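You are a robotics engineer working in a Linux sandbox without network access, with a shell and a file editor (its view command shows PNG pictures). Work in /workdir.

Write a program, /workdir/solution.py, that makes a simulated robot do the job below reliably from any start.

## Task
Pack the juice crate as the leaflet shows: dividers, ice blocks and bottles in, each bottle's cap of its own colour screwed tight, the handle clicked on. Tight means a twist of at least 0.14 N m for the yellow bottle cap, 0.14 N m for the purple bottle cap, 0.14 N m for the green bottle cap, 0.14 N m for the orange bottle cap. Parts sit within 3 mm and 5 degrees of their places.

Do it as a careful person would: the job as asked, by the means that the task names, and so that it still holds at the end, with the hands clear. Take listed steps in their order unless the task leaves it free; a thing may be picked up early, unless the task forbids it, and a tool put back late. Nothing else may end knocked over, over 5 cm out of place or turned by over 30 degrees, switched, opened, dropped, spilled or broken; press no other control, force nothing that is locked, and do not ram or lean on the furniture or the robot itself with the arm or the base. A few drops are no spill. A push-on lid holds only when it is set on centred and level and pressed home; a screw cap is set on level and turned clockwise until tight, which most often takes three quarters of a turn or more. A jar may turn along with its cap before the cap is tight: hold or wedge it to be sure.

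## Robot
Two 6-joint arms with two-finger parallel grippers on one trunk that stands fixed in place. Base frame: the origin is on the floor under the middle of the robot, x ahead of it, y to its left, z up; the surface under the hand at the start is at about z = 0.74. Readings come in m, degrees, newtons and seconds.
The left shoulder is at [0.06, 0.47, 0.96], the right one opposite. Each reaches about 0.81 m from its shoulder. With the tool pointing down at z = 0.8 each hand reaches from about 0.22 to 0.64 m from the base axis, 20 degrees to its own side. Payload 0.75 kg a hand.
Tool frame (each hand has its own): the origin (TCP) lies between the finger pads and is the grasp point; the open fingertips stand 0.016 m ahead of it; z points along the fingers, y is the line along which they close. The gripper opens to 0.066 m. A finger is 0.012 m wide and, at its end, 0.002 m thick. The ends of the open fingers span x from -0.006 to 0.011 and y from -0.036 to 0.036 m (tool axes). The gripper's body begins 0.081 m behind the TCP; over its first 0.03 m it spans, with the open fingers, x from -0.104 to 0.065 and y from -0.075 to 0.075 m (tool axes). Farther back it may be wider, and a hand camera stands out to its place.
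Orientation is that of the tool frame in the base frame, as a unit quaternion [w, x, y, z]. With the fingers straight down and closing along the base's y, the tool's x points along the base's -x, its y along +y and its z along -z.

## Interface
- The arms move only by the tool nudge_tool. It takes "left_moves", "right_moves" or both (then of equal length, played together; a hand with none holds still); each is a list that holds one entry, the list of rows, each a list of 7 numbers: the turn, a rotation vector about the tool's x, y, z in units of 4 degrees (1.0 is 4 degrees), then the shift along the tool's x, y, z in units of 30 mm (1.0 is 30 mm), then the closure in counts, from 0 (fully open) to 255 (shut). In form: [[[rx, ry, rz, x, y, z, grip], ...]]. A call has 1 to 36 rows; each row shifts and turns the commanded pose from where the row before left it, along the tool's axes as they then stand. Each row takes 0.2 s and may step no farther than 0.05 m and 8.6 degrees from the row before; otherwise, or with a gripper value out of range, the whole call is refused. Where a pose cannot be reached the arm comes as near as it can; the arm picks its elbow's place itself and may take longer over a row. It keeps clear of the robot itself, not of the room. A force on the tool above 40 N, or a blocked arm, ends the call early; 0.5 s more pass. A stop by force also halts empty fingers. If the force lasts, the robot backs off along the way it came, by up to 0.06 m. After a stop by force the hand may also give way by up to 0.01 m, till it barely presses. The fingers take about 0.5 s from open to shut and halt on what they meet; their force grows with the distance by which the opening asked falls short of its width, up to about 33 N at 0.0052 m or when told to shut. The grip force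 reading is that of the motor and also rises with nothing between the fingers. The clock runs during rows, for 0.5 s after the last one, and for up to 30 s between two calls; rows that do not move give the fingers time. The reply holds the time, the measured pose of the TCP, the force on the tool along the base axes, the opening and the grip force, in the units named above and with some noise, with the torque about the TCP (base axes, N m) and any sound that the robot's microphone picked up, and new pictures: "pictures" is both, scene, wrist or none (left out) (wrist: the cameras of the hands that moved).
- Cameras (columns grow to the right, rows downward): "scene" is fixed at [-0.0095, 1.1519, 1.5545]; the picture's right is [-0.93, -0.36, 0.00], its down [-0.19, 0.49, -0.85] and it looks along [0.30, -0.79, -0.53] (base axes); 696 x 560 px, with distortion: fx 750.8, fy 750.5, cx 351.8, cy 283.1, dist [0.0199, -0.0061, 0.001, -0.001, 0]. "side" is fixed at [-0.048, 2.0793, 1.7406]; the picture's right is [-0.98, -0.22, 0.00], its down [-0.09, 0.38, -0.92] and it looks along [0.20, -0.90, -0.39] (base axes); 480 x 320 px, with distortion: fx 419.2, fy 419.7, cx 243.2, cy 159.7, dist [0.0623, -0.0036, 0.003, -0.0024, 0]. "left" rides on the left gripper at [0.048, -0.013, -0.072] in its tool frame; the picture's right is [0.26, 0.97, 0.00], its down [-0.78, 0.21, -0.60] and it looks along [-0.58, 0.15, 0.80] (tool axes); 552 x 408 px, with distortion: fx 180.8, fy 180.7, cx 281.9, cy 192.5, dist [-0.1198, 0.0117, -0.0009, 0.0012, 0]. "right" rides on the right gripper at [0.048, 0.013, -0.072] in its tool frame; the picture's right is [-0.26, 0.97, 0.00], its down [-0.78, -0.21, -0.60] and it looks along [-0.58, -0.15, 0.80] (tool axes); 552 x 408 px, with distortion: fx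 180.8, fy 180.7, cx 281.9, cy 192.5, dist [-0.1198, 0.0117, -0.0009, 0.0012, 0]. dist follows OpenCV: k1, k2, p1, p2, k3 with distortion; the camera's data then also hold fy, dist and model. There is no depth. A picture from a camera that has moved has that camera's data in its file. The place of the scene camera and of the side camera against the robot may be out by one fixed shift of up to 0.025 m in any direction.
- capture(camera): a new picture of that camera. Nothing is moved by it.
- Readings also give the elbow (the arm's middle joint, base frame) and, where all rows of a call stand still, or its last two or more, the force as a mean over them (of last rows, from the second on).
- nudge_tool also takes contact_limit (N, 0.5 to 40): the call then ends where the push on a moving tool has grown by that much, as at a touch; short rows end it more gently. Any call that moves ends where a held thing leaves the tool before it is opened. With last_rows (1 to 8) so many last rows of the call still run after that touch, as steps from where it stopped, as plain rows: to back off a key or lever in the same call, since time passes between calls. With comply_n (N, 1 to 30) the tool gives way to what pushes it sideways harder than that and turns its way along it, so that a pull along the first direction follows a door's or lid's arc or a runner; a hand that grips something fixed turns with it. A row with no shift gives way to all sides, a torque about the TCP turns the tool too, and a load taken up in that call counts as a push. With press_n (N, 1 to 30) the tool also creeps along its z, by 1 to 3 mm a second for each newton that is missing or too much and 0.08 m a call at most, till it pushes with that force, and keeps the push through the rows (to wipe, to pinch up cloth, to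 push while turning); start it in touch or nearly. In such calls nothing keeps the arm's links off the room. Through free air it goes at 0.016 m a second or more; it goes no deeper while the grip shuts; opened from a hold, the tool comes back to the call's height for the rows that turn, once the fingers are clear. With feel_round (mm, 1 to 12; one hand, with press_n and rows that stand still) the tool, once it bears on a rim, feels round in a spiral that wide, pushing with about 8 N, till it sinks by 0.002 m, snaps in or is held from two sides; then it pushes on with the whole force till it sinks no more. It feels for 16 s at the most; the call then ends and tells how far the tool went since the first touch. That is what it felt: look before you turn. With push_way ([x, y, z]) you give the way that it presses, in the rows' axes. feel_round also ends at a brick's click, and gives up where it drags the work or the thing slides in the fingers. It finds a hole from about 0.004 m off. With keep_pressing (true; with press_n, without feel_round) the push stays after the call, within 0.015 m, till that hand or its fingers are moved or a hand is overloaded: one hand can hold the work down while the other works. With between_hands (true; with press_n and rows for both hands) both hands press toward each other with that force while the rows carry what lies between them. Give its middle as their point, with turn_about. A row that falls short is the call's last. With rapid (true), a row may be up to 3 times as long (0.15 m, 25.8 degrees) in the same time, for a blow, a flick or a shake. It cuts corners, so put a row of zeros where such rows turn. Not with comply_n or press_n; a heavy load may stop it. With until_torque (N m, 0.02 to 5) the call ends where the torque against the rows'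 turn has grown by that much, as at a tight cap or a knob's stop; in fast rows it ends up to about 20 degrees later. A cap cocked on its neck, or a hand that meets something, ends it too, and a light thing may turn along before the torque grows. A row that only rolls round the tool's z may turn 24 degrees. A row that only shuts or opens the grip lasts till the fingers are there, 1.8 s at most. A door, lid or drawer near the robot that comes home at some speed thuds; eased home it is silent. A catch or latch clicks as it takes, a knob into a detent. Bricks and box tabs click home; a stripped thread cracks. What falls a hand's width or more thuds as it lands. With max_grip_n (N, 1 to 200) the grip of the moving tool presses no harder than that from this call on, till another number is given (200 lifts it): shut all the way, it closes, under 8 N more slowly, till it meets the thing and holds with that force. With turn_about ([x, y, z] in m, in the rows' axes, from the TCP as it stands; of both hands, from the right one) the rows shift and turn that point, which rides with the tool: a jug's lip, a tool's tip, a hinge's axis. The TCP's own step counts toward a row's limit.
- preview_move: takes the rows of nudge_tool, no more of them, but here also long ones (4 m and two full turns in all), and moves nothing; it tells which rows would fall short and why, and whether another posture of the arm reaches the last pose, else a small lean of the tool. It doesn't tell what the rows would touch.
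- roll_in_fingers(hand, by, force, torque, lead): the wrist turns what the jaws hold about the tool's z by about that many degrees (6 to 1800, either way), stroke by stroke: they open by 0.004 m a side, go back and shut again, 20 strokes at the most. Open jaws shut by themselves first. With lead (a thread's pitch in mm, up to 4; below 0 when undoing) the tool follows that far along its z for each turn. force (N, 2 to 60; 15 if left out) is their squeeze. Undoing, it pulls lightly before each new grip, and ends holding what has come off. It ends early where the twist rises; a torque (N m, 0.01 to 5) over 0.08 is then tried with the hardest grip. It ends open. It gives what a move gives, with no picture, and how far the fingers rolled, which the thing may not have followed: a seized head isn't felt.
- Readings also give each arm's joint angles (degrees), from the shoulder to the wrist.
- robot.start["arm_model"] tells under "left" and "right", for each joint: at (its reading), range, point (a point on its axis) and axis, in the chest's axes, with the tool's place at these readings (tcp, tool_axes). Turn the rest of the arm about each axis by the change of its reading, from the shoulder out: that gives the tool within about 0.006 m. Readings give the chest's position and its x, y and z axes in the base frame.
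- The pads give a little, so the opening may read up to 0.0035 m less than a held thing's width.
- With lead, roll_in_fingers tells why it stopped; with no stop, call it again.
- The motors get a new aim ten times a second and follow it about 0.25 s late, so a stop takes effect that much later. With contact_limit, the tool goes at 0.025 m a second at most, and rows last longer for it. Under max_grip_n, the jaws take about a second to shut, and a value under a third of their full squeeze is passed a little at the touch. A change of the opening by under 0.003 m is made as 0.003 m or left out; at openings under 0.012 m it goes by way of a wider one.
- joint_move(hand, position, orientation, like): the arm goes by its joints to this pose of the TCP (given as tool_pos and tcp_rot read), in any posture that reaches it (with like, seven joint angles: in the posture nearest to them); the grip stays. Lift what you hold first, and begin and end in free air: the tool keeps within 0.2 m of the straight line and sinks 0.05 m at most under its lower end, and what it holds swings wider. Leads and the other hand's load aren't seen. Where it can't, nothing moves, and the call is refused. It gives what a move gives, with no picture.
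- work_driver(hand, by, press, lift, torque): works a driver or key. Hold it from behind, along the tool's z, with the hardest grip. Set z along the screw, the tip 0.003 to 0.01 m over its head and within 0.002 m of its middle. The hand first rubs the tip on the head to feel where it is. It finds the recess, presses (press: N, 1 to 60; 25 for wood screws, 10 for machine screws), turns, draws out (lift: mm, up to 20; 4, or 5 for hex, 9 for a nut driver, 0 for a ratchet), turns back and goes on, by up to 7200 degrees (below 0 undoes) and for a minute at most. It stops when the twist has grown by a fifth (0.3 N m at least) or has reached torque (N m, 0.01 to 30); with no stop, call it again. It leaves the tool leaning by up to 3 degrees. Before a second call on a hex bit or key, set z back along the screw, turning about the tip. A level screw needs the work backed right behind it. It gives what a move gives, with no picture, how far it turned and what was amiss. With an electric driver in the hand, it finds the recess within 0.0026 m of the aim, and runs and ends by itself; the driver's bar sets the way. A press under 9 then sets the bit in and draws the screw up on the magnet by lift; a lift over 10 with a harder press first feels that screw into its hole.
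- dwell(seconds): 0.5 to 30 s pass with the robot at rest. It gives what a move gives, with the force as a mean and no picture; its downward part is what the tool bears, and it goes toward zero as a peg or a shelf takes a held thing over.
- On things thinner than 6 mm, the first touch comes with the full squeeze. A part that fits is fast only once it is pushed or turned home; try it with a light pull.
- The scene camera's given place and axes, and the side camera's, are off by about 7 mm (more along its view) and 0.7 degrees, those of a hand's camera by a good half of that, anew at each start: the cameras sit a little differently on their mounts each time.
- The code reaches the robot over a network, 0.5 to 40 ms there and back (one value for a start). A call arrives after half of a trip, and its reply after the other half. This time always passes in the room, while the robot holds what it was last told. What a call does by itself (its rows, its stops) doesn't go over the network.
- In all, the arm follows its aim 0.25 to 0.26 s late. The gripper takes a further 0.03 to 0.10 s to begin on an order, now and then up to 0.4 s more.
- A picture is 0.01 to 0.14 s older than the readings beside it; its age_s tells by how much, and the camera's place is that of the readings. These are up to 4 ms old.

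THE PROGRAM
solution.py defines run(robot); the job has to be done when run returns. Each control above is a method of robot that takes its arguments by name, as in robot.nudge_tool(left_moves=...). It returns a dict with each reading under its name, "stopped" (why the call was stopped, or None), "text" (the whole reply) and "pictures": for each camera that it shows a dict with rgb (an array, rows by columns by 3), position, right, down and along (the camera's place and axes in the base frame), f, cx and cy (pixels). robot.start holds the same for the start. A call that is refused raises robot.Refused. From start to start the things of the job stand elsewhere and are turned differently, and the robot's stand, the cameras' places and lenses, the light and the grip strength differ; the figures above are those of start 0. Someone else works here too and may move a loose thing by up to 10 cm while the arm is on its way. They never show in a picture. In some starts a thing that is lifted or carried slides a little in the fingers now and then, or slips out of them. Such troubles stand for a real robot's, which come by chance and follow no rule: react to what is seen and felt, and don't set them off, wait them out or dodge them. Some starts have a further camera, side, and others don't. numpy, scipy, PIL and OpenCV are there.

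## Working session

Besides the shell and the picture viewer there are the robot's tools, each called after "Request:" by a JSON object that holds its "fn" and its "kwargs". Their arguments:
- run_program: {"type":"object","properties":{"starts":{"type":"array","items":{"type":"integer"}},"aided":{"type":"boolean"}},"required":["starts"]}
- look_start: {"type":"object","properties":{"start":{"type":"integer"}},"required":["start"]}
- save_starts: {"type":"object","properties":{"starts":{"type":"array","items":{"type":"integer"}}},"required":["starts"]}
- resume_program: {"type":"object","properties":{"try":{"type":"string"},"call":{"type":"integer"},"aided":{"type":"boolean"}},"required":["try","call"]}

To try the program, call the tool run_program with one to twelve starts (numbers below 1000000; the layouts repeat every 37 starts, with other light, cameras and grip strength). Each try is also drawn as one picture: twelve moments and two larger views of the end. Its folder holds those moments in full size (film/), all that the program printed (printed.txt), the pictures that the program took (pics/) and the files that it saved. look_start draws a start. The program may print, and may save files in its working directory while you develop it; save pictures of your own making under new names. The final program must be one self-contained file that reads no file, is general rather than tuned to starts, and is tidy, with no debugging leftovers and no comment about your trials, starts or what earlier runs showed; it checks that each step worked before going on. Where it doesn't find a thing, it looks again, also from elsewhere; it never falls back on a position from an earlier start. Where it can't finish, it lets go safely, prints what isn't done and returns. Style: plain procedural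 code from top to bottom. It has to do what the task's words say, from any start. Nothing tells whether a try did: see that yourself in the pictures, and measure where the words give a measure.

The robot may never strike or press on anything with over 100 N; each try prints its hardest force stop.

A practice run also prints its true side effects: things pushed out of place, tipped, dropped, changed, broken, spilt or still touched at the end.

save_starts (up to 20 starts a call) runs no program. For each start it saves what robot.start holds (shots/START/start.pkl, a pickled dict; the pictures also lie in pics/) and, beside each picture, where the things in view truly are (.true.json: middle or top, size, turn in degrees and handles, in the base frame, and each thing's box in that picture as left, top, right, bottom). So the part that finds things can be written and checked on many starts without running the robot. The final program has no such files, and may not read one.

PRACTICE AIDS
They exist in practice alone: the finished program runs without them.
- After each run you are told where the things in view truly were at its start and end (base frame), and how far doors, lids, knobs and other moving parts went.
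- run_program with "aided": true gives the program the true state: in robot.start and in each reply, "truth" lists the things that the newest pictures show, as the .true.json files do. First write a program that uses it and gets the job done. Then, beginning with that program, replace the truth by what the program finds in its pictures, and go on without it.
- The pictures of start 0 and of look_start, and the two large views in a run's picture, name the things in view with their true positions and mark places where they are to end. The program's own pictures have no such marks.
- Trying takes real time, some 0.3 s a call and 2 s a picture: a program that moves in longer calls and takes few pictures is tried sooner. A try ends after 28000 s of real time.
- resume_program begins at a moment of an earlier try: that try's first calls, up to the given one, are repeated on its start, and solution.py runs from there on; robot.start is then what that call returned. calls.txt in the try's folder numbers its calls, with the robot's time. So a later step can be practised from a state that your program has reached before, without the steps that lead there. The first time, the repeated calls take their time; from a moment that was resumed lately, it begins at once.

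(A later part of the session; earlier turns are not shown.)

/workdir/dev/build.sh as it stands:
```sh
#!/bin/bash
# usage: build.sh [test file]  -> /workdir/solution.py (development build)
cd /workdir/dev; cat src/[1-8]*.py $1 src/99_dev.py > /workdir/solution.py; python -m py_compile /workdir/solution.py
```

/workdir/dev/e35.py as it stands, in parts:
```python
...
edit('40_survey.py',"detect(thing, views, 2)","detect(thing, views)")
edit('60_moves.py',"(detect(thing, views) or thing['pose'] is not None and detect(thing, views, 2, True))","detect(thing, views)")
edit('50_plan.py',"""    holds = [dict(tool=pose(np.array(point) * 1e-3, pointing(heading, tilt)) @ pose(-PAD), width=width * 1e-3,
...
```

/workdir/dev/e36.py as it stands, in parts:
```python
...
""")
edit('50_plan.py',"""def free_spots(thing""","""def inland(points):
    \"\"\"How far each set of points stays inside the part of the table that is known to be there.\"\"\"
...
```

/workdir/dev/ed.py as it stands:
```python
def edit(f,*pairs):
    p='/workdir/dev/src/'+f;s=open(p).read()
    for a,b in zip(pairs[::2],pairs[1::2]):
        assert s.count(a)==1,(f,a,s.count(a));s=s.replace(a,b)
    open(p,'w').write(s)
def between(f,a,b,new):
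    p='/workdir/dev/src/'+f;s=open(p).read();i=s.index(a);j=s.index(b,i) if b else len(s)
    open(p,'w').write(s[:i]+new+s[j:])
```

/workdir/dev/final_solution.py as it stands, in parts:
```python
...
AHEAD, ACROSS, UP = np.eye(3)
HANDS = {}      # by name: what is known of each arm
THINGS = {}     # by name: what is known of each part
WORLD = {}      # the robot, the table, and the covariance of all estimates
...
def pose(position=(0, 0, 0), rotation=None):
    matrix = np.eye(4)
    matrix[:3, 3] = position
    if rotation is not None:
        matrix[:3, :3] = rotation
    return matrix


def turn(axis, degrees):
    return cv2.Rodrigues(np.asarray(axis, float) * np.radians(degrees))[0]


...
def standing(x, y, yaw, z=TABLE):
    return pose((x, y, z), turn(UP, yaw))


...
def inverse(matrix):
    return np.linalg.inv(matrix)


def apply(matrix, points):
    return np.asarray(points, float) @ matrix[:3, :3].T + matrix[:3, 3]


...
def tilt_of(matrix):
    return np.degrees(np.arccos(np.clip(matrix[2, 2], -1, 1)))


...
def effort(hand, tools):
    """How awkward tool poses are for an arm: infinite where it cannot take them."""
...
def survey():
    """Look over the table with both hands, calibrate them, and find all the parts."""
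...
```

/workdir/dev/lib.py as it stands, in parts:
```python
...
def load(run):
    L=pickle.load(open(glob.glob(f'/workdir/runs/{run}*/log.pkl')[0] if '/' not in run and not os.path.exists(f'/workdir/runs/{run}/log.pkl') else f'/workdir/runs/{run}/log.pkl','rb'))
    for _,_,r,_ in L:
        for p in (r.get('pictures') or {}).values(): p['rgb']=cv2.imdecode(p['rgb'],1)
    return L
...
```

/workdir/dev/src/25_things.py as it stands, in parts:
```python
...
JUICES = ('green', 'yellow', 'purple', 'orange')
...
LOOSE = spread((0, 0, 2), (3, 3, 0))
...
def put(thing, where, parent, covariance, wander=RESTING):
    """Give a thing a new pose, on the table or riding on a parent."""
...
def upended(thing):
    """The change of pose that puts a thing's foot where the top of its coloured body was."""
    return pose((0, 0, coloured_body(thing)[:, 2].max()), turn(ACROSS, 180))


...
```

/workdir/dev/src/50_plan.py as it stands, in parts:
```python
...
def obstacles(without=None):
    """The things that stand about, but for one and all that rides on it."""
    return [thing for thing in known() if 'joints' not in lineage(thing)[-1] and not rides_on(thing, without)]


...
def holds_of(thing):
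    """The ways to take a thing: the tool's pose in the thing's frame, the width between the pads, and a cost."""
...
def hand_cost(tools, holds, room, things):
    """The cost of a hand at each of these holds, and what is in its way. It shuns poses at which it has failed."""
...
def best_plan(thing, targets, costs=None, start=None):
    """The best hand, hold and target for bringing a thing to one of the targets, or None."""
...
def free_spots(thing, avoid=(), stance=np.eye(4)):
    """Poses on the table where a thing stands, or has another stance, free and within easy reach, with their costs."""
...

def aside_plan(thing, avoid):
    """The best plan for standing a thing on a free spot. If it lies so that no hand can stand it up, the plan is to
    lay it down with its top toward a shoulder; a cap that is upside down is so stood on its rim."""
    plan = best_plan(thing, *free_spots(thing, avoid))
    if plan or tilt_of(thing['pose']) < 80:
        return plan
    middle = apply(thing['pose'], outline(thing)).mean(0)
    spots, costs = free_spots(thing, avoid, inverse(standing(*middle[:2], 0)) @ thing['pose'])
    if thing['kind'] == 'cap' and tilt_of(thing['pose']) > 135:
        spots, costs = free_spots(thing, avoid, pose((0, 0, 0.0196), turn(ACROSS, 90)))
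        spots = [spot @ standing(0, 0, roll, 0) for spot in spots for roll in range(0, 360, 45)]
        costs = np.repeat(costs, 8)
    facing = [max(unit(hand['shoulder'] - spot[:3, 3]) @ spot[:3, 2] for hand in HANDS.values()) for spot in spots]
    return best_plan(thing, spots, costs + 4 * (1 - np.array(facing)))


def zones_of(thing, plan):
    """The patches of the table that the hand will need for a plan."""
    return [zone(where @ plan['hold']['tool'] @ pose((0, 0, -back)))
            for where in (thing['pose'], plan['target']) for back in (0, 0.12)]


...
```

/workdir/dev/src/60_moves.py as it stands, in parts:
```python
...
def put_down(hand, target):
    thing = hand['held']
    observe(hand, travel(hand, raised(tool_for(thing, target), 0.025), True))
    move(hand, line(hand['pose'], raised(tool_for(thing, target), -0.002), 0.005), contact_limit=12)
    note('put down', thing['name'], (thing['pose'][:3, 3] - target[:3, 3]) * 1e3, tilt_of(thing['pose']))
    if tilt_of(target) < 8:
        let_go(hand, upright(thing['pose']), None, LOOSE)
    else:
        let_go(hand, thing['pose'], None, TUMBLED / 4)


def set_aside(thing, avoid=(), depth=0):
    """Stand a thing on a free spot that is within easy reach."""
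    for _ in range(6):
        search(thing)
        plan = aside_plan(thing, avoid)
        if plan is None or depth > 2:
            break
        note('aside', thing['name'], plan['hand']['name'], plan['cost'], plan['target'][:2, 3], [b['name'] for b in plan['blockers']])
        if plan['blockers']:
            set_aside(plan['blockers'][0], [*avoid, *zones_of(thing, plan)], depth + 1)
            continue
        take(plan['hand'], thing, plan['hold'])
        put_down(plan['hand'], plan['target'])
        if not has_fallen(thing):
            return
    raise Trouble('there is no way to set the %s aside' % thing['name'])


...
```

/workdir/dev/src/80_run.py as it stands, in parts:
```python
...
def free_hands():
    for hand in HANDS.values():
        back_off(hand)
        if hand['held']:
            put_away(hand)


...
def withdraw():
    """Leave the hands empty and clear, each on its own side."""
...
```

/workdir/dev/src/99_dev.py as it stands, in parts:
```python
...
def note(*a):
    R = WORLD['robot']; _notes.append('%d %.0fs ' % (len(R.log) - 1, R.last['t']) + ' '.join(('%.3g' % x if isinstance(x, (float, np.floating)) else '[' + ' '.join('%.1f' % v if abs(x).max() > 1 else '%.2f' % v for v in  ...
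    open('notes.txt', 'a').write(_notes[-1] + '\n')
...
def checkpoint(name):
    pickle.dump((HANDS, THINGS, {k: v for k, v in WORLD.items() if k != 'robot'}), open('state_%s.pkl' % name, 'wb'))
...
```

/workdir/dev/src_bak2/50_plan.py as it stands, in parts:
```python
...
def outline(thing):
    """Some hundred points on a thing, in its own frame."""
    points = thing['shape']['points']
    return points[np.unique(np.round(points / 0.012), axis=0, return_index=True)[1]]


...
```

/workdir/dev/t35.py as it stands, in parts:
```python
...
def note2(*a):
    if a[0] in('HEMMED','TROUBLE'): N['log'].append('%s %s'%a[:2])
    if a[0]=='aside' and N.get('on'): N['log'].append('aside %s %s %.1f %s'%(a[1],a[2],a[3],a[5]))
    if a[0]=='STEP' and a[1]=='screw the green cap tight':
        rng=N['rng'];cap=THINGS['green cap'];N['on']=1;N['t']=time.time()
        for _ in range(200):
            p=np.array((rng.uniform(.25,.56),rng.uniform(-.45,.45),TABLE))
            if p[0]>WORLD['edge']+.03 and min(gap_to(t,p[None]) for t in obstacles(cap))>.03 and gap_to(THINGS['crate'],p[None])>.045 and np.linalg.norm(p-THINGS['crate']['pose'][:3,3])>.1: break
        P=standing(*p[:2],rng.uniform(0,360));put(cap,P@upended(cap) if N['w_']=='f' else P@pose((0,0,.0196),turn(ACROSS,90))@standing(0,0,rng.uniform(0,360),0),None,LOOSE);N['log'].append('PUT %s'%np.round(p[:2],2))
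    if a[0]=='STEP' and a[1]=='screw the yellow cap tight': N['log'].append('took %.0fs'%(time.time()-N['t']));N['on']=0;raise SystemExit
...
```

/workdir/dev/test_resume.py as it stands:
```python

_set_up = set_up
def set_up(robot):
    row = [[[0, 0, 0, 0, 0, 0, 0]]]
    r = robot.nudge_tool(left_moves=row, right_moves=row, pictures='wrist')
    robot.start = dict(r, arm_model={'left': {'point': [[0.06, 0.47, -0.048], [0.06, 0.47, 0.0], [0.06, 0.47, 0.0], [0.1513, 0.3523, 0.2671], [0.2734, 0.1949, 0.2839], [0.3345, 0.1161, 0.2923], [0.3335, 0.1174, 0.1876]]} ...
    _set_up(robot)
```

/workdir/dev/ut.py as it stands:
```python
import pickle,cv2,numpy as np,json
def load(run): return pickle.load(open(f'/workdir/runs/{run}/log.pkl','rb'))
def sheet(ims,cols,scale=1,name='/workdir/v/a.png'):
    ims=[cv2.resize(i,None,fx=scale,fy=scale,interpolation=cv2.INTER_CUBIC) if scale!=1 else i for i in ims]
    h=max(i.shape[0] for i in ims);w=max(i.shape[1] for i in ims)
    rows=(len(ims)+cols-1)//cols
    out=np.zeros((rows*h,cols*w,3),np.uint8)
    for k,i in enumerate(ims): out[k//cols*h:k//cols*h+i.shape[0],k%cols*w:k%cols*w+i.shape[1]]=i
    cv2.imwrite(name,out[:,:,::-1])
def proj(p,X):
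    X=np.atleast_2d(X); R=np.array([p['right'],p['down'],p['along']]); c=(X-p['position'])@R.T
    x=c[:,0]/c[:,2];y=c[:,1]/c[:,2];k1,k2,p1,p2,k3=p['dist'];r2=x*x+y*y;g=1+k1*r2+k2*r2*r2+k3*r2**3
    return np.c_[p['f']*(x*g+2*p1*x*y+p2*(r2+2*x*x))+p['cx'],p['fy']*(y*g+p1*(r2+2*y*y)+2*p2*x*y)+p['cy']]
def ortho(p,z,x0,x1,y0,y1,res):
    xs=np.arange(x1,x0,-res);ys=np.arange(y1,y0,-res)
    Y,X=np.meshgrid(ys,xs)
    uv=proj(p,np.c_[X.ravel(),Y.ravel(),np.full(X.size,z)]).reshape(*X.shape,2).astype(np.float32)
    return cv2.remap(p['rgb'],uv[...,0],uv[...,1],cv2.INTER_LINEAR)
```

```bash
cd /workdir/dev; python - <<'E'
from ed import *
between('50_plan.py','def aside_plan(thing, avoid):','def zones_of','''def righting_costs(thing, spots):
    """How awkward it is to take a thing that lies at each of the spots aslant, so that it can be stood up."""
    holds = [hold for hold in holds_of(dict(thing, pose=spots[0])) if abs(tilt_of(hold['tool']) - 135) < 10]
    tools = np.array([hold['tool'] for hold in holds])
    return [np.min(hand_cost(spot @ tools, holds, 0.008, obstacles(thing))[0]
                   + [effort(hand, spot @ tools) for hand in HANDS.values()]) for spot in spots]


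def aside_plan(thing, avoid):
    """The best plan for standing a thing on a free spot. If it lies so that no hand can stand it up, the plan is to
    lay it down where one can. A cap that is upside down is so stood on its rim."""
    plan = best_plan(thing, *free_spots(thing, avoid))
    if plan or tilt_of(thing['pose']) < 80:
        return plan
    middle = apply(thing['pose'], outline(thing)).mean(0)
    stance, rolls = inverse(standing(*middle[:2], 0)) @ thing['pose'], [0]
    if thing['kind'] == 'cap' and tilt_of(thing['pose']) > 135:
        stance, rolls = pose((0, 0, 0.0196), turn(ACROSS, 90)), range(0, 360, 45)
    spots, costs = free_spots(thing, avoid, stance)
    targets = [spot @ standing(0, 0, roll, 0) for spot in spots for roll in rolls]
    return spots and best_plan(thing, targets, np.repeat(np.add(costs, righting_costs(thing, spots)), len(rolls)))


''')
edit('60_moves.py','        if plan is None or depth > 2:','        if not plan or depth > 2:')
E
echo 28,f,0 20,f,1 31,f,2 24,f,3 1,f,4 2,f,5 3,w,6 4,w,7 5,f,8 6,f,9 7,w,10 8,f,11 9,f,12 10,w,13 11,f,14 12,w,15 | xargs -P 2 -n 8 python t35.py 2>&1 | sed 's/Not done.*//; s/green cap//g' | cut -c1-220; cat test_fall.py
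```

```text
5,f,8 PUT [0.35 0.44] | aside  left 8.1 [] | aside  left 8.5 [] | took 5s
6,f,9 PUT [ 0.52 -0.19] | aside  right 7.1 [] | aside  right 6.6 [] | took 5s
7,w,10 PUT [ 0.55 -0.26] | aside  right 7.4 [] | took 1s
8,f,11 PUT [ 0.44 -0.42] | aside  right 6.7 [] | aside  right 7.2 [] | took 7s
9,f,12 PUT [0.33 0.4 ] | aside  left 7.3 [] | aside  left 6.9 [] | took 5s
10,w,13 PUT [ 0.5  -0.21] | aside  right 6.5 [] | aside  right 7.2 [] | took 5s
11,f,14 PUT [0.49 0.19] | aside  left 7.9 [] | GAP 6 yellow bottle  | aside  left 7.2 [] | took 5s
12,w,15 PUT [0.46 0.28] | aside  left 8.7 [] | took 1s
28,f,0 PUT [0.5  0.37] | aside  left 9.6 [] | aside  left 8.0 [] | took 6s
20,f,1 PUT [0.29 0.4 ] | aside  left 13.5 [] | GAP 6 handle None | aside  left 6.1 [] | aside  left 7.2 [] | took 8s
31,f,2 PUT [ 0.33 -0.18] | aside  right 8.5 [] | aside  right 7.1 [] | took 5s
24,f,3 PUT [0.5  0.07] | aside  left 11.0 [] | aside  left 7.1 [] | took 5s
1,f,4 PUT [0.54 0.01] | aside  right 8.3 [] | aside  right 6.4 [] | took 6s
2,f,5 PUT [ 0.41 -0.19] | aside  right 6.8 [] | aside  right 7.1 [] | took 5s
3,w,6 PUT [ 0.42 -0.14] | aside  right 6.4 [] | aside  right 7.3 [] | took 4s
4,w,7 PUT [0.44 0.36] | aside  left 6.9 [] | took 1s

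def topple(thing):
    plan = best_plan(thing, *free_spots(thing))
    for _ in range(3):
        if not plan['blockers']: break
        set_aside(plan['blockers'][0], [zone(thing['pose']), zone(plan['target'])]); plan = best_plan(thing, *free_spots(thing))
    hand = plan['hand']; take(hand, thing, plan['hold'])
    spots, costs = free_spots(thing); rng = np.random.default_rng(int(WORLD['robot'].start['t'] + thing['pose'][0, 3] * 1e5))
    best = None
    for spot, c in zip(spots, costs):
        for k in range(12):
            a = rng.uniform(0, 6.28); axis = AHEAD * rng.choice([-1, 1]) if thing['kind'] in ('handle', 'short', 'long') else (np.cos(a), np.sin(a), 0)
            target = raised(spot @ standing(0, 0, rng.uniform(0, 360), 0) @ pose(rotation=turn(axis, 22 if thing['kind'] == 'handle' else 38)), 0.022)
            tool = tool_for(thing, target); P = apply(tool, hand_points(OPENING))[None]
            lying = apply(target, [(0, 0, .06), (0, 0, .14), (0, 0, .2)]); lying[:, 2] = TABLE + .02
            cost = c + effort(hand, tool) + crowding(P, obstacles())[0][0] + crowding(lying[None], obstacles())[0][0] + (99 if inland(lying) < .02 else 0) + 2 * rng.random()
            if best is None or cost < best[0]: best = cost, tool
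    travel(hand, best[1]); hand.update(held=None, load=0); set_grip(hand, OPENING); lose(thing)
    move(hand, line(hand['pose'], hand['pose'] @ pose((0, 0, -0.06)), 0.012)); rise(hand, 0.04); note('TOPPLED', thing['name'])

def stand_up(thing):
    search(thing); note('FALLEN', thing['name'], tilt_of(thing['pose']))
    for _ in range(3):
        if has_fallen(thing): set_aside(thing)
    note('STOOD', thing['name'], thing['support'], tilt_of(thing['pose']))

def run(robot):
    set_up(robot); survey()
    for name in ('first ice block', 'yellow bottle', 'handle'):
        WORLD['failures'] = []
        try: topple(THINGS[name])
        except Trouble as t: note('TROUBLE in topple', t); free_hands()
        checkpoint(str(len(WORLD['robot'].log) - 1))
        for attempt in range(5):
            try: free_hands(); stand_up(THINGS[name]); break
            except Trouble as t: note('TROUBLE', t)
    withdraw()
```

```bash
cd /workdir/dev; python - <<'E'
from ed import *
edit('50_plan.py','''    targets = [spot @ standing(0, 0, roll, 0) for spot in spots for roll in rolls]
    return spots and best_plan(''','''    if not spots:
        return None
    targets = [spot @ standing(0, 0, roll, 0) for spot in spots for roll in rolls]
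    return best_plan(''')
edit('60_moves.py','        if not plan or depth > 2:','        if plan is None or depth > 2:')
E
cat > test_flip.py <<'E'

def true_tilt(cap):
    return [x['tilt'] for x in WORLD['robot'].last.get('truth', []) if x['name'] == cap['name'].replace('cap', 'bottle cap')]

def stubborn(cap):
    WORLD['failures'] = []
    for attempt in range(5):
        try: free_hands(); set_aside(cap); return
        except Trouble as t: note('TROUBLE', t)

def run(robot):
    global shows_hollow
    set_up(robot); survey(); real = shows_hollow
    caps = sorted((THINGS[c + ' cap'] for c in JUICES), key=lambda cap: min(np.linalg.norm(cap['pose'][:3, 3] - h['shoulder']) for h in HANDS.values()))
    for i, cap in enumerate(caps[:3]):
        checkpoint(str(len(WORLD['robot'].log) - 1))
        if cap['pose'] is None: continue
        shows_hollow = (lambda *a: False) if i < 2 else real
        put(cap, cap['pose'] @ upended(cap), None, LOOSE); note('BEGIN', cap['name'])
        stubborn(cap); note('FLIPPED', cap['name'], true_tilt(cap), tilt_of(cap['pose']))
        shows_hollow = real
        if i < 2: stubborn(cap); note('RIGHTED', cap['name'], true_tilt(cap), tilt_of(cap['pose']))
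    withdraw()
E
./build.sh test_flip.py
```

```text
(no output)
```

Request:
{"fn": "run_program", "kwargs": {"starts": [1,5,12], "aided": true}}

```text
start 1: the program ran to its end; ended at 267 s after 107 calls; force stops 0; side effects: none; picture: runs/030_start1/film.png
truly, at the start (base frame, m): juice crate middle [0.471, -0.054, 0.78], turned 80.0 degrees; short divider middle [0.49, 0.342, 0.775], turned -118.0 degrees; short divider middle [0.527, 0.322, 0.775], turned -118.0 degrees; long divider middle [0.565, 0.303, 0.775], turned -118.0 degrees; ice block middle [0.662, 0.275, 0.792], turned -68.0 degrees; ice block middle [0.582, 0.181, 0.792], turned 78.0 degrees; lemon juice bottle middle [0.414, -0.345, 0.8], turned 166.0 degrees; beetroot juice bottle middle [0.592, -0.388, 0.8], turned 6.0 degrees; apple juice bottle middle [0.663, -0.292, 0.8], turned -60.0 degrees; carrot juice bottle middle [0.492, -0.288, 0.8], turned -170.0 degrees; yellow bottle cap middle [0.622, -0.137, 0.748], turned -162.0 degrees; purple bottle cap middle [0.336, -0.007, 0.748], turned 178.0 degrees; green bottle cap middle [0.347, 0.181, 0.748], turned -169.0 degrees; orange bottle cap middle [0.292, -0.158, 0.748], turned 30.0 degrees; carrying handle middle [0.566, 0.457, 0.804], turned 12.0 degrees; divider rack middle [0.527, 0.322, 0.751], turned -118.0 degrees
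truly, at the end (base frame, m): juice crate middle [0.471, -0.054, 0.78], turned 80.0 degrees; short divider middle [0.49, 0.342, 0.775], turned -118.0 degrees; short divider middle [0.527, 0.322, 0.775], turned -118.0 degrees; long divider middle [0.565, 0.303, 0.775], turned -118.0 degrees; ice block middle [0.662, 0.275, 0.792], turned -68.0 degrees; ice block middle [0.582, 0.181, 0.792], turned 78.0 degrees; lemon juice bottle middle [0.414, -0.345, 0.8], turned 166.0 degrees; beetroot juice bottle middle [0.592, -0.388, 0.8], turned 6.0 degrees; apple juice bottle middle [0.663, -0.292, 0.8], turned -60.0 degrees; carrot juice bottle middle [0.492, -0.288, 0.8], turned -170.0 degrees; yellow bottle cap middle [0.622, -0.137, 0.748], turned -162.0 degrees; purple bottle cap middle [0.365, 0.45, 0.748], turned -12.0 degrees; green bottle cap middle [0.363, 0.177, 0.748], turned -166.0 degrees; orange bottle cap middle [0.363, 0.34, 0.748], turned -84.0 degrees; carrying handle middle [0.566, 0.457, 0.804], turned 12.0 degrees; divider rack middle [0.527, 0.322, 0.751], turned -118.0 degrees
calls 109 wall 282

start 5: the program ran to its end; ended at 397 s after 166 calls; force stops 1, the hardest at 40 N; side effects: none; picture: runs/030_start5/film.png
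truly, at the start (base frame, m): juice crate middle [0.57, -0.009, 0.78], turned 104.0 degrees; short divider middle [0.485, 0.259, 0.775], turned -107.0 degrees; short divider middle [0.525, 0.247, 0.775], turned -107.0 degrees; long divider middle [0.566, 0.235, 0.775], turned -107.0 degrees; ice block middle [0.408, -0.015, 0.792], turned -155.0 degrees; ice block middle [0.334, 0.329, 0.792], turned 116.0 degrees; lemon juice bottle middle [0.408, -0.434, 0.8], turned 130.0 degrees; beetroot juice bottle middle [0.359, -0.303, 0.8], turned 65.0 degrees; apple juice bottle middle [0.503, -0.349, 0.8], turned 6.0 degrees; carrot juice bottle middle [0.55, -0.18, 0.8], turned 102.0 degrees; yellow bottle cap middle [0.278, 0.062, 0.748], turned -97.0 degrees; purple bottle cap middle [0.424, -0.221, 0.748], turned -23.0 degrees; green bottle cap middle [0.358, -0.166, 0.748], turned 80.0 degrees; orange bottle cap middle [0.414, 0.124, 0.748], turned -138.0 degrees; carrying handle middle [0.57, 0.459, 0.804], turned -34.0 degrees; divider rack middle [0.525, 0.247, 0.751], turned -107.0 degrees
truly, at the end (base frame, m): juice crate middle [0.57, -0.009, 0.78], turned 104.0 degrees; short divider middle [0.485, 0.259, 0.775], turned -107.0 degrees; short divider middle [0.525, 0.247, 0.775], turned -107.0 degrees; long divider middle [0.566, 0.235, 0.775], turned -107.0 degrees; ice block middle [0.408, -0.015, 0.792], turned -155.0 degrees; ice block middle [0.334, 0.329, 0.792], turned 116.0 degrees; lemon juice bottle middle [0.408, -0.434, 0.8], turned 130.0 degrees; beetroot juice bottle middle [0.328, -0.364, 0.8], turned 125.0 degrees; apple juice bottle middle [0.503, -0.35, 0.8], turned 6.0 degrees; carrot juice bottle middle [0.55, -0.18, 0.8], turned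 102.0 degrees; yellow bottle cap middle [0.354, 0.217, 0.748], turned 63.0 degrees; purple bottle cap middle [0.416, -0.23, 0.748], turned 8.0 degrees; green bottle cap middle [0.313, -0.184, 0.748], turned 83.0 degrees; orange bottle cap middle [0.414, 0.124, 0.748], turned -138.0 degrees; carrying handle middle [0.57, 0.459, 0.804], turned -34.0 degrees; divider rack middle [0.525, 0.247, 0.751], turned -107.0 degrees
calls 168 wall 408

start 12: the program ran to its end; ended at 365 s after 146 calls; force stops 0; side effects: none; picture: runs/030_start12/film.png
truly, at the start (base frame, m): juice crate middle [0.477, 0.037, 0.78], turned 89.0 degrees; short divider middle [0.526, 0.312, 0.775], turned -98.0 degrees; short divider middle [0.567, 0.306, 0.775], turned -98.0 degrees; long divider middle [0.609, 0.301, 0.775], turned -98.0 degrees; ice block middle [0.403, 0.309, 0.792], turned 117.0 degrees; ice block middle [0.307, 0.36, 0.792], turned 168.0 degrees; lemon juice bottle middle [0.535, -0.225, 0.8], turned 92.0 degrees; beetroot juice bottle middle [0.357, -0.175, 0.8], turned 93.0 degrees; apple juice bottle middle [0.719, -0.284, 0.8], turned 125.0 degrees; carrot juice bottle middle [0.443, -0.411, 0.8], turned -78.0 degrees; yellow bottle cap middle [0.3, 0.187, 0.748], turned -88.0 degrees; purple bottle cap middle [0.587, 0.044, 0.748], turned -100.0 degrees; green bottle cap middle [0.432, 0.231, 0.748], turned -4.0 degrees; orange bottle cap middle [0.349, 0.025, 0.748], turned -113.0 degrees; carrying handle middle [0.495, 0.43, 0.804], turned -2.0 degrees
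truly, at the end (base frame, m): juice crate middle [0.477, 0.037, 0.78], turned 89.0 degrees; short divider middle [0.526, 0.312, 0.775], turned -98.0 degrees; short divider middle [0.567, 0.306, 0.775], turned -98.0 degrees; long divider middle [0.609, 0.301, 0.775], turned -98.0 degrees; ice block middle [0.403, 0.309, 0.792], turned 117.0 degrees; ice block middle [0.307, 0.36, 0.792], turned 168.0 degrees; lemon juice bottle middle [0.535, -0.225, 0.8], turned 92.0 degrees; beetroot juice bottle middle [0.357, -0.175, 0.8], turned 93.0 degrees; apple juice bottle middle [0.719, -0.284, 0.8], turned 125.0 degrees; carrot juice bottle middle [0.542, -0.362, 0.8], turned -78.0 degrees; yellow bottle cap middle [0.321, 0.22, 0.748], turned -75.0 degrees; purple bottle cap middle [0.587, 0.044, 0.748], turned -100.0 degrees; green bottle cap middle [0.304, 0.131, 0.748], turned 39.0 degrees; orange bottle cap middle [0.412, -0.286, 0.748], turned -20.0 degrees; carrying handle middle [0.495, 0.43, 0.804], turned -2.0 degrees; divider rack middle [0.567, 0.306, 0.751], turned -98.0 degrees
calls 148 wall 380
```

```bash
cd /workdir/runs; for d in 030*; do echo == $d; grep -E "BEGIN|FLIPPED|RIGHTED|TROUBLE|SLIPPED|put down|hollow|gone|CAUGHT|force" $d/notes.txt | cut -d' ' -f1,3- | sed 's/ cap//; s/put down/pd/; s/hollow/h/' | cut -c1-70 | tr '\n' ';' ; echo; done
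```

```text
== 030_start1
12 BEGIN orange;20 pd orange [0.91 -0.94 0.55] 90.2;30 pd orange [1.2 -1.2 1.3] 0.528;32 FLIPPED orange [180] 0;34 h 0.633 0.947;34 TROUBLE the orange is not where it was;36 h 0.792 -0.991;43 pd orange [-0.6 0.6 -1.1] 90.1;47 h 0.968 0.883;55 pd orange [-0.2 0.4 -2.0] 0.19;57 RIGHTED orange [0] 0;57 BEGIN green;59 gone [('green', '0.00 0.00 34')];59 TROUBLE the green is not where it was;69 pd green [-0.0 1.2 -0.3] 0.0825;71 FLIPPED green [0] 0;73 h 1.06 0.946;80 pd green [-1.4 0.9 0.0] 0.553;82 RIGHTED green [0] 0;82 BEGIN purple;85 h 0.972 -0.989;92 pd purple [2.7 -0.2 -0.2] 89.9;95 h 0.713 0.222;102 pd purple [1.6 3.0 0.5] 0.341;104 FLIPPED purple [180] 0;
== 030_start12
12 BEGIN yellow;21 pd yellow [-0.1 -0.7 1.0] 90.1;32 pd yellow [-0.3 -2.2 1.1] 0.683;34 FLIPPED yellow [180] 0;36 h 0.612 0.955;36 TROUBLE the yellow is not where it was;38 h 0.796 -0.987;45 pd yellow [1.2 -0.0 -0.6] 89.8;49 h 0.949 0.854;56 pd yellow [1.0 -0.3 -0.2] 0.413;58 RIGHTED yellow [0] 0;58 BEGIN green;68 pd green [0.94 -0.95 0.40] 90.4;81 pd green [0.15 -0.53 -0.33] 0.232;83 FLIPPED green [180] 0;85 h 0.561 0.954;85 TROUBLE the green is not where it was;87 h 1.21 -0.524;94 pd green [0.17 -0.22 0.00] 90.1;97 h 0.963 0.232;104 pd green [0.0 -0.6 1.1] 0.404;106 RIGHTED green [0] 0;106 BEGIN orange;109 h 1.13 -0.536;117 pd orange [1.7 2.2 1.8] 90.1;127 pd orange bottle [-0.08 0.20 -0.84] 0.107;130 h 0.508 0.853;130 TROUBLE the orange is not where it was;132 h 1.07 0.283;141 pd orange [5.6 0.3 1.0] 0.988;143 FLIPPED orange [0] 8.54e-07;
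== 030_start5
12 BEGIN green;21 pd green [0.22 0.56 0.24] 90.1;32 pd green [1.3 3.7 0.6] 0.7;34 FLIPPED green [180] 0;36 h 0.549 0.938;36 TROUBLE the green is not where it was;38 h 1.03 -0.468;45 pd green [2.1 -0.5 0.6] 90.6;48 h 0.941 0.88;57 pd green [0.37 0.66 0.41] 0.397;59 RIGHTED green [0] 0;59 BEGIN purple;67 SLIPPED purple [417.8 -196.1 848.4];67 TROUBLE the purple has slipped out;74 TROUBLE the purple cannot be made out;84 pd purple [0.85 -0.17 0.97] 0.22;86 FLIPPED purple [180] 0;88 h 0.36 0.937;88 TROUBLE the purple is not where it was;90 h 1.16 -0.536;98 pd purple [1.2 0.4 0.3] 89.9;108 pd purple bottle [0.68 0.58 -0.46] 0.132;111 h 0.935 0.871;121 pd purple [-0.29 -0.98 -0.95] 0.0982;123 RIGHTED purple [0] 0;123 BEGIN yellow;126 h 0.973 -0.988;132 TROUBLE the fingers have missed the yellow;134 h 1.03 -0.541;141 pd yellow [-0.0 0.1 1.3] 89.6;144 h 1.03 -0.27;151 pd yellow [-0.1 -0.4 -1.3] 91.3;154 h 0.584 0.223;161 pd yellow [-0.09 -0.01 0.75] 0.422;163 FLIPPED yellow [180] 0;
```

```bash
cd /workdir/dev; python - <<'E'
from lib import *
L=load('030_start5')
for i,(n,kw,r,_) in enumerate(L):
    if r.get('stopped') and 'contact' not in r['stopped'] : print(i,r['stopped'][:100],kw.get('contact_limit'),r['left_tool_pos'],r['left_force'],r['right_force'])
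E
awk '$1>=123 && $1<=136' ../runs/030_start5/notes.txt | cut -c1-130; ./build.sh test_resume.py
```

```text
67 stopped in row 27 (right hand): the held thing left the tool; the commanded pose is now the measured None [0.296, 0.4208, 1.0342] [-0.1, 0.3, 1.0] [-0.5, -0.3, -0.4]
108 stopped in row 7 (right hand): the force on the tool changed by as much as was asked; the commanded  12 [0.296, 0.4208, 1.0342] [0.5, 1.1, 0.8] [-0.3, 1.6, 4.8]
131 stopped in row 1 (left hand): the force on the tool passed its limit at 40 N (the readings are from  None [0.2889, 0.0698, 0.7591] [1.0, -0.1, -1.3] [1.2, 0.1, 0.3]
141 stopped in row 7 (left hand): the force on the tool changed by as much as was asked; the commanded p 12 [0.3328, 0.1011, 0.7715] [0.6, 0.3, 1.3] [0.9, -0.9, -0.1]
123 290s RIGHTED purple cap [0] 0
123 290s BEGIN yellow cap
124 292s aside yellow cap left 9.18 [0.36 0.22] []
126 305s hollow 0.973 -0.988
126 305s reach yellow cap left support 0.969 32 off 1.56 0.258
129 309s down [0.1 2.0 -0.7]
131 311s grip 42.7 [0.2 -2.9 -0.7]
132 312s TROUBLE the fingers have missed the yellow cap
133 313s aside yellow cap left 9.24 [0.33 0.10] []
134 324s hollow 1.03 -0.541
134 324s reach yellow cap left support 1 37.2 off 3.89 1.88
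```

Request:
{"fn": "resume_program", "kwargs": {"try": "023_start28", "call": 39, "aided": true}}

```text
start 28: the program ran to its end; ended at 512 s after 163 calls; force stops 1, the hardest at 45 N; side effects: none; picture: runs/031_start28/film.png
truly, at the start (base frame, m): juice crate middle [0.509, 0.019, 0.78], turned -93.0 degrees; short divider middle [0.545, 0.292, 0.775], turned -75.0 degrees; short divider middle [0.586, 0.303, 0.775], turned -75.0 degrees; long divider middle [0.626, 0.313, 0.775], turned -75.0 degrees; ice block middle [0.307, 0.076, 0.792], turned -5.0 degrees; ice block middle [0.466, 0.223, 0.792], turned -108.0 degrees; lemon juice bottle middle [0.413, -0.34, 0.8], turned 58.0 degrees; beetroot juice bottle middle [0.627, -0.031, 0.8], turned -101.0 degrees; apple juice bottle middle [0.504, -0.394, 0.8], turned -149.0 degrees; carrot juice bottle middle [0.351, -0.206, 0.8], turned -7.0 degrees; yellow bottle cap middle [0.39, -0.11, 0.748], turned -35.0 degrees; purple bottle cap middle [0.485, -0.186, 0.748], turned 77.0 degrees; green bottle cap middle [0.341, 0.275, 0.748], turned 172.0 degrees; orange bottle cap middle [0.371, 0.151, 0.748], turned -152.0 degrees; carrying handle middle [0.445, 0.462, 0.804], turned 36.0 degrees; divider rack middle [0.586, 0.303, 0.751], turned -75.0 degrees
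truly, at the end (base frame, m): juice crate middle [0.344, 0.011, 0.78], turned -92.0 degrees; short divider middle [0.345, 0.04, 0.777], turned -2.0 degrees; short divider middle [0.343, -0.017, 0.777], turned -2.0 degrees; long divider middle [0.344, 0.011, 0.777], turned -92.0 degrees; ice block middle [0.56, 0.445, 0.792], turned 43.0 degrees; ice block middle [0.432, 0.239, 0.763], turned 54.0 degrees; lemon juice bottle middle [0.413, -0.34, 0.8], turned 58.0 degrees; beetroot juice bottle middle [0.627, -0.031, 0.8], turned -101.0 degrees; apple juice bottle middle [0.504, -0.394, 0.8], turned -149.0 degrees; carrot juice bottle middle [0.351, -0.206, 0.8], turned -7.0 degrees; yellow bottle cap middle [0.467, -0.094, 0.748], turned -46.0 degrees; purple bottle cap middle [0.485, -0.186, 0.748], turned 77.0 degrees; green bottle cap middle [0.341, 0.275, 0.748], turned 172.0 degrees; orange bottle cap middle [0.335, 0.504, 0.748], turned -153.0 degrees; carrying handle middle [0.445, 0.462, 0.804], turned 36.0 degrees; divider rack middle [0.583, 0.302, 0.751], turned -76.0 degrees
Stopped, as there is no way to set the first ice block aside. Not done: put the first ice block in, put the second ice block in, put the green bottle in, put the yellow bottle in, put the purple bottle in, put the orange bottle in, screw the green cap tight, screw the yellow cap tight, screw the purple cap tight, screw the orange cap tight, set the green bottle straight, set the yellow bottle straight, set the purple bottle straight, set the orange bottle straight, click the handle on.
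calls 165 wall 357
```

```bash
cd /workdir/runs/031_start28; ls; cat notes.txt | cut -c1-220 | tail -120; cat printed.txt
```

```text
calls.txt
film
film.png
follows.pkl
log.pkl
notes.txt
pics
printed.txt
solution.py
state_13.pkl
state_57.pkl
state_74.pkl
state_94.pkl
7 127s found crate [503.3 26.3 740.0] None 1.02 0 was False
7 127s found rack [571.4 312.2 740.0] None 0.762 0 was False
7 127s found yellow bottle [415.4 -331.0 740.0] None 0.711 0 was False
7 127s found purple bottle [612.4 -19.3 740.0] None 0.812 0 was False
7 127s found orange bottle [350.0 -201.9 740.0] None 1.01 0 was False
7 127s found first ice block [469.5 227.1 740.0] None 0.929 0 was False
7 127s found second ice block [433.2 328.8 740.0] None 1.03 0 was False
7 127s found handle [468.6 483.1 740.0] None 0.854 0 was False
13 152s found green bottle [518.7 -404.7 740.0] None 0.944 0 was False
13 152s found green cap [348.7 275.4 740.0] None 1.1 0 was False
13 152s found yellow cap [474.5 -98.6 740.0] None 1.09 0 was False
13 152s found purple cap [491.6 -190.8 740.0] None 1.15 0 was False
13 152s found orange cap [379.2 149.7 740.0] None 1.17 0 was False
13 152s STEP put the first short divider in
13 152s slide crate left 12.5 [0.35 0.01] -93.4 -93.4 ['yellow cap', 'orange cap']
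13 152s TROUBLE there is no way to set the yellow cap aside
13 152s HEMMED ['yellow cap']
13 152s slide crate left 9.77 [0.52 0.09] -93.4 -93.4 ['yellow cap']
14 163s gone [('crate', '0.49 0.56 60')]
14 163s reach crate left support 0.486 59.6 off 0.818 0.0483
14 163s TROUBLE the crate is not where it was
16 169s found crate [538.2 77.3 740.0] None 1.01 0 was [517.2 15.8]
16 169s slide crate left 7.79 [0.35 0.01] -92.7 -92.7 ['orange cap']
16 169s aside orange cap left 4.09 [0.35 0.51] []
17 175s hollow 1.03 0.953
17 175s reach orange cap left support 0.843 30.9 off 0.788 0
20 178s down [1.4 0.3 -1.4]
22 180s grip 37.5 [-0.9 0.7 1.5]
23 182s lifted 1 18.9 [-0.4 0.0 0.0 -0.2 -0.3 1.3]
25 191s put down orange cap [-0.55 0.54 0.95] 0.211
27 193s slide crate left 1.43 [0.35 0.01] -92.7 -92.7 []
28 201s reach crate left support 0.872 71.9 off 1.47 0.138
31 206s down [-1.2 0.4 -1.6]
34 209s grip 9.6 [0.1 1.0 0.5]
37 215s slid [-0.0 1.4] -0.0359 0.955
37 215s crate effort 0.188 0.258 [350.0 11.4] -92.7
37 215s plan first short divider ('left', np.float64(0.6), 0, [])
38 222s reach first short divider left support 0.981 58.8 off 0.971 0.245
41 226s down [2.4 -1.6 2.3]
45 230s grip 3.9 [0.08 -0.19 0.52]
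46 231s lifted 0.826 22.9 [0.36 -0.05 -0.23 0.16 0.35 0.77]
47 237s SLID first short divider 0.46 0.632 [-0.0 2.2 -0.0 -2.2 -0.0 -2.0]
47 237s line up 4.55 [0.3 2.5 -0.3 -4.1 -1.6 83.1] 0.68 0.973
53 243s line up 1.1 [0.0 -0.3 0.1 1.1 -0.3 64.4] 0.722 0.987
54 247s lowered [0.26 -0.13 0.04 -0.52 0.39 0.55] [-0.70 0.80 0.30] True 0.737
57 251s PACKED first short divider [-0.09 -0.23 0.12 -0.20 0.08 0.00] 0.884 51
57 251s STEP put the second short divider in
57 251s plan second short divider ('left', np.float64(1.0), 10, [])
58 257s reach second short divider left support 0.966 60.7 off 0.268 0.107
61 261s down [1.4 -1.6 0.8]
64 264s grip 3.9 [-0.6 0.9 1.0]
65 265s lifted 0.85 23.4 [0.0 0.3 -0.1 -0.9 -0.0 1.2]
66 272s line up 7.02 [-0.4 -0.2 -0.2 -1.6 -6.6 89.5] 0.723 0.963
70 276s line up 1.21 [-0.1 -0.3 -0.1 0.5 -1.1 64.2] 0.665 0.935
71 281s lowered [-0.7 -0.4 -0.1 0.8 -1.2 0.6] [-0.3 0.5 2.2] True 0.681
74 285s PACKED second short divider [0.10 0.08 0.09 0.08 -0.08 -0.05] 0.847 46.5
74 285s STEP put the long divider in
74 285s plan long divider ('left', np.float64(1.3), 20, [])
75 291s reach long divider left support 0.916 66.6 off 1.06 0.581
78 295s down [0.6 0.8 2.7]
82 299s grip 3.9 [-0.57 0.68 -0.86]
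83 300s lifted 0.867 28.8 [-0.5 0.1 -0.1 -1.3 -0.4 -0.8]
84 307s line up 3.28 [1.0 -0.3 -0.4 2.5 -1.4 93.0] 0.795 0.913
90 313s line up 0.774 [0.1 -0.2 -0.1 0.5 -0.4 64.3] 0.822 0.9
91 318s lowered [-0.05 -0.03 -0.01 0.16 0.20 0.42] [0.3 0.0 2.8] True 1
94 321s PACKED long divider [-0.18 -0.01 0.01 0.02 0.28 0.62] 0.998 28.6
94 321s STEP push the rack back
94 321s STEP put the first ice block in
94 321s plan first ice block ('left', np.float64(0.1), 0, [])
95 328s reach first ice block left support 0.961 55.6 off 0.072 0.344
98 332s down [-0.2 1.3 1.2]
102 336s grip 46.5 [1.5 1.4 1.6]
103 338s lifted 0.918 42.6 [0.1 -0.6 -0.0 0.8 0.7 2.1]
104 340s SLIPPED first ice block [467.2 184.3 877.2]
104 340s TROUBLE the first ice block has slipped out
118 386s found first ice block [473.6 210.7 772.1] None 1.13 85.1 was [466.3 182.1]
118 386s aside first ice block left 7.85 [0.47 0.22] ['second ice block']
118 386s aside second ice block left 6.56 [0.35 0.45] []
120 395s gone [('second ice block', '0.18 0.88 45')]
120 395s found second ice block [428.9 338.2 740.0] None 1.04 0 was [435.4 324.9]
120 395s reach second ice block left support 0.993 65.5 off 14.4 12
120 395s TROUBLE the second ice block is not where it was
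121 398s aside first ice block left 4.65 [0.45 0.22] []
122 406s turn rechecked first ice block 65.3
122 406s reach first ice block left support 0.97 43.3 off 5.01 64.2
122 406s TROUBLE the first ice block is not where it was
123 408s aside first ice block left 7.91 [0.45 0.24] ['second ice block']
123 408s aside second ice block left 3.34 [0.57 0.45] []
124 415s reach second ice block left support 0.952 50.2 off 0.698 0.448
127 420s down [-0.73 -0.99 0.49]
128 422s grip 46.5 [-0.76 -0.90 0.59]
129 423s lifted 0.873 40.3 [-0.0 -0.2 0.5 0.2 0.8 1.1]
131 429s put down second ice block [0.24 -0.23 0.66] 0.142
133 433s aside first ice block left 1.9 [0.44 0.33] []
134 438s gone [('first ice block', '0.42 0.90 77')]
134 438s reach first ice block left support 0.424 77.1 off 0.0572 0.00917
134 438s TROUBLE the first ice block is not where it was
147 480s found first ice block [474.4 209.6 773.6] None 1.18 89.5 was [474.5 214.5]
147 480s aside first ice block left 1.98 [0.44 0.33] []
149 490s reach first ice block left support 0.942 64.2 off 5.57 1.67
154 498s down [-2.1 -1.2 -0.9]
158 502s grip 0 [0.5 -5.2 -6.3]
159 503s TROUBLE the fingers have missed the first ice block
160 505s TROUBLE there is no way to set the first ice block aside
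160 505s STOP Traceback (most recent call last):
  File "solution.py", line 2327, in run
    persist(*steps[0][1:])
    ~~~~~~~^^^^^^^^^^^^^^^
  File "solution.py", line 2296, in persist
    raise Trouble(reason)
<run_path>.Trouble: there is no way to set the first ice block aside

Stopped, as there is no way to set the first ice block aside. Not done: put the first ice block in, put the second ice block in, put the green bottle in, put the yellow bottle in, put the purple bottle in, put the orange bottle in, screw the green cap tight, screw the yellow cap tight, screw the purple cap tight, screw the orange cap tight, set the green bottle straight, set the yellow bottle straight, set the purple bottle straight, set the orange bottle straight, click the handle on.
calls 165 wall 357
```

```bash
cd /workdir/dev; ls; wc -l src/*; cat build.sh; cat test_resume.py
```

```text
base0.py
build.sh
conv.py
cs.py
dim.pkl
dim2.pkl
dim_old.pkl
e30.py
e31.py
e32.py
e33.py
e34.py
e35.py
e36.py
ed.py
final.py
final_solution.py
lab.py
lib.py
mock.py
parts
shapes_dev.py
sm.sh
src
src_bak1
src_bak2
src_bak3
src_bak4
src_bak5
t1.py
t10.py
t11.py
t12.py
t13.py
t14.py
t15.py
t2.py
t20.py
t21.py
t22.py
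t23.py
t24.py
t25.py
t26.py
t27.py
t28.py
t29.py
t3.py
t30.py
t31.py
t32.py
t33.py
t34.py
t35.py
t36.py
t4.py
t5.py
t6.py
t7.py
t8.py
t9.py
test_fall.py
test_flip.py
test_resume.py
tl.py
tools15.pkl
tools15b.pkl
truth15b.pkl
truths.pkl
ut.py
vw.py
x1.py
x2.py
x3.py
x4.py
   119 src/10_geom.py
   127 src/15_shapes.py
   187 src/20_see.py
   488 src/25_things.py
   187 src/30_arms.py
    97 src/40_survey.py
   362 src/50_plan.py
   309 src/60_moves.py
   365 src/70_job.py
    91 src/80_run.py
    45 src/99_dev.py
  2377 total
#!/bin/bash
# usage: build.sh [test file]  -> /workdir/solution.py (development build)
cd /workdir/dev; cat src/[1-8]*.py $1 src/99_dev.py > /workdir/solution.py; python -m py_compile /workdir/solution.py

_set_up = set_up
def set_up(robot):
    row = [[[0, 0, 0, 0, 0, 0, 0]]]
    r = robot.nudge_tool(left_moves=row, right_moves=row, pictures='wrist')
    robot.start = dict(r, arm_model={'left': {'point': [[0.06, 0.47, -0.048], [0.06, 0.47, 0.0], [0.06, 0.47, 0.0], [0.1513, 0.3523, 0.2671], [0.2734, 0.1949, 0.2839], [0.3345, 0.1161, 0.2923], [0.3335, 0.1174, 0.1876]]}, 'right': {'point': [[0.06, -0.47, -0.0481], [0.06, -0.47, 0.0], [0.06, -0.47, 0.0], [0.1541, -0.3846, 0.2782], [0.3018, -0.2506, 0.2626], [0.3756, -0.1836, 0.2548], [0.3742, -0.1846, 0.15]]}}); robot.start['chest position'] = [0.0, 0.0, 0.9601]
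    _set_up(robot)
```

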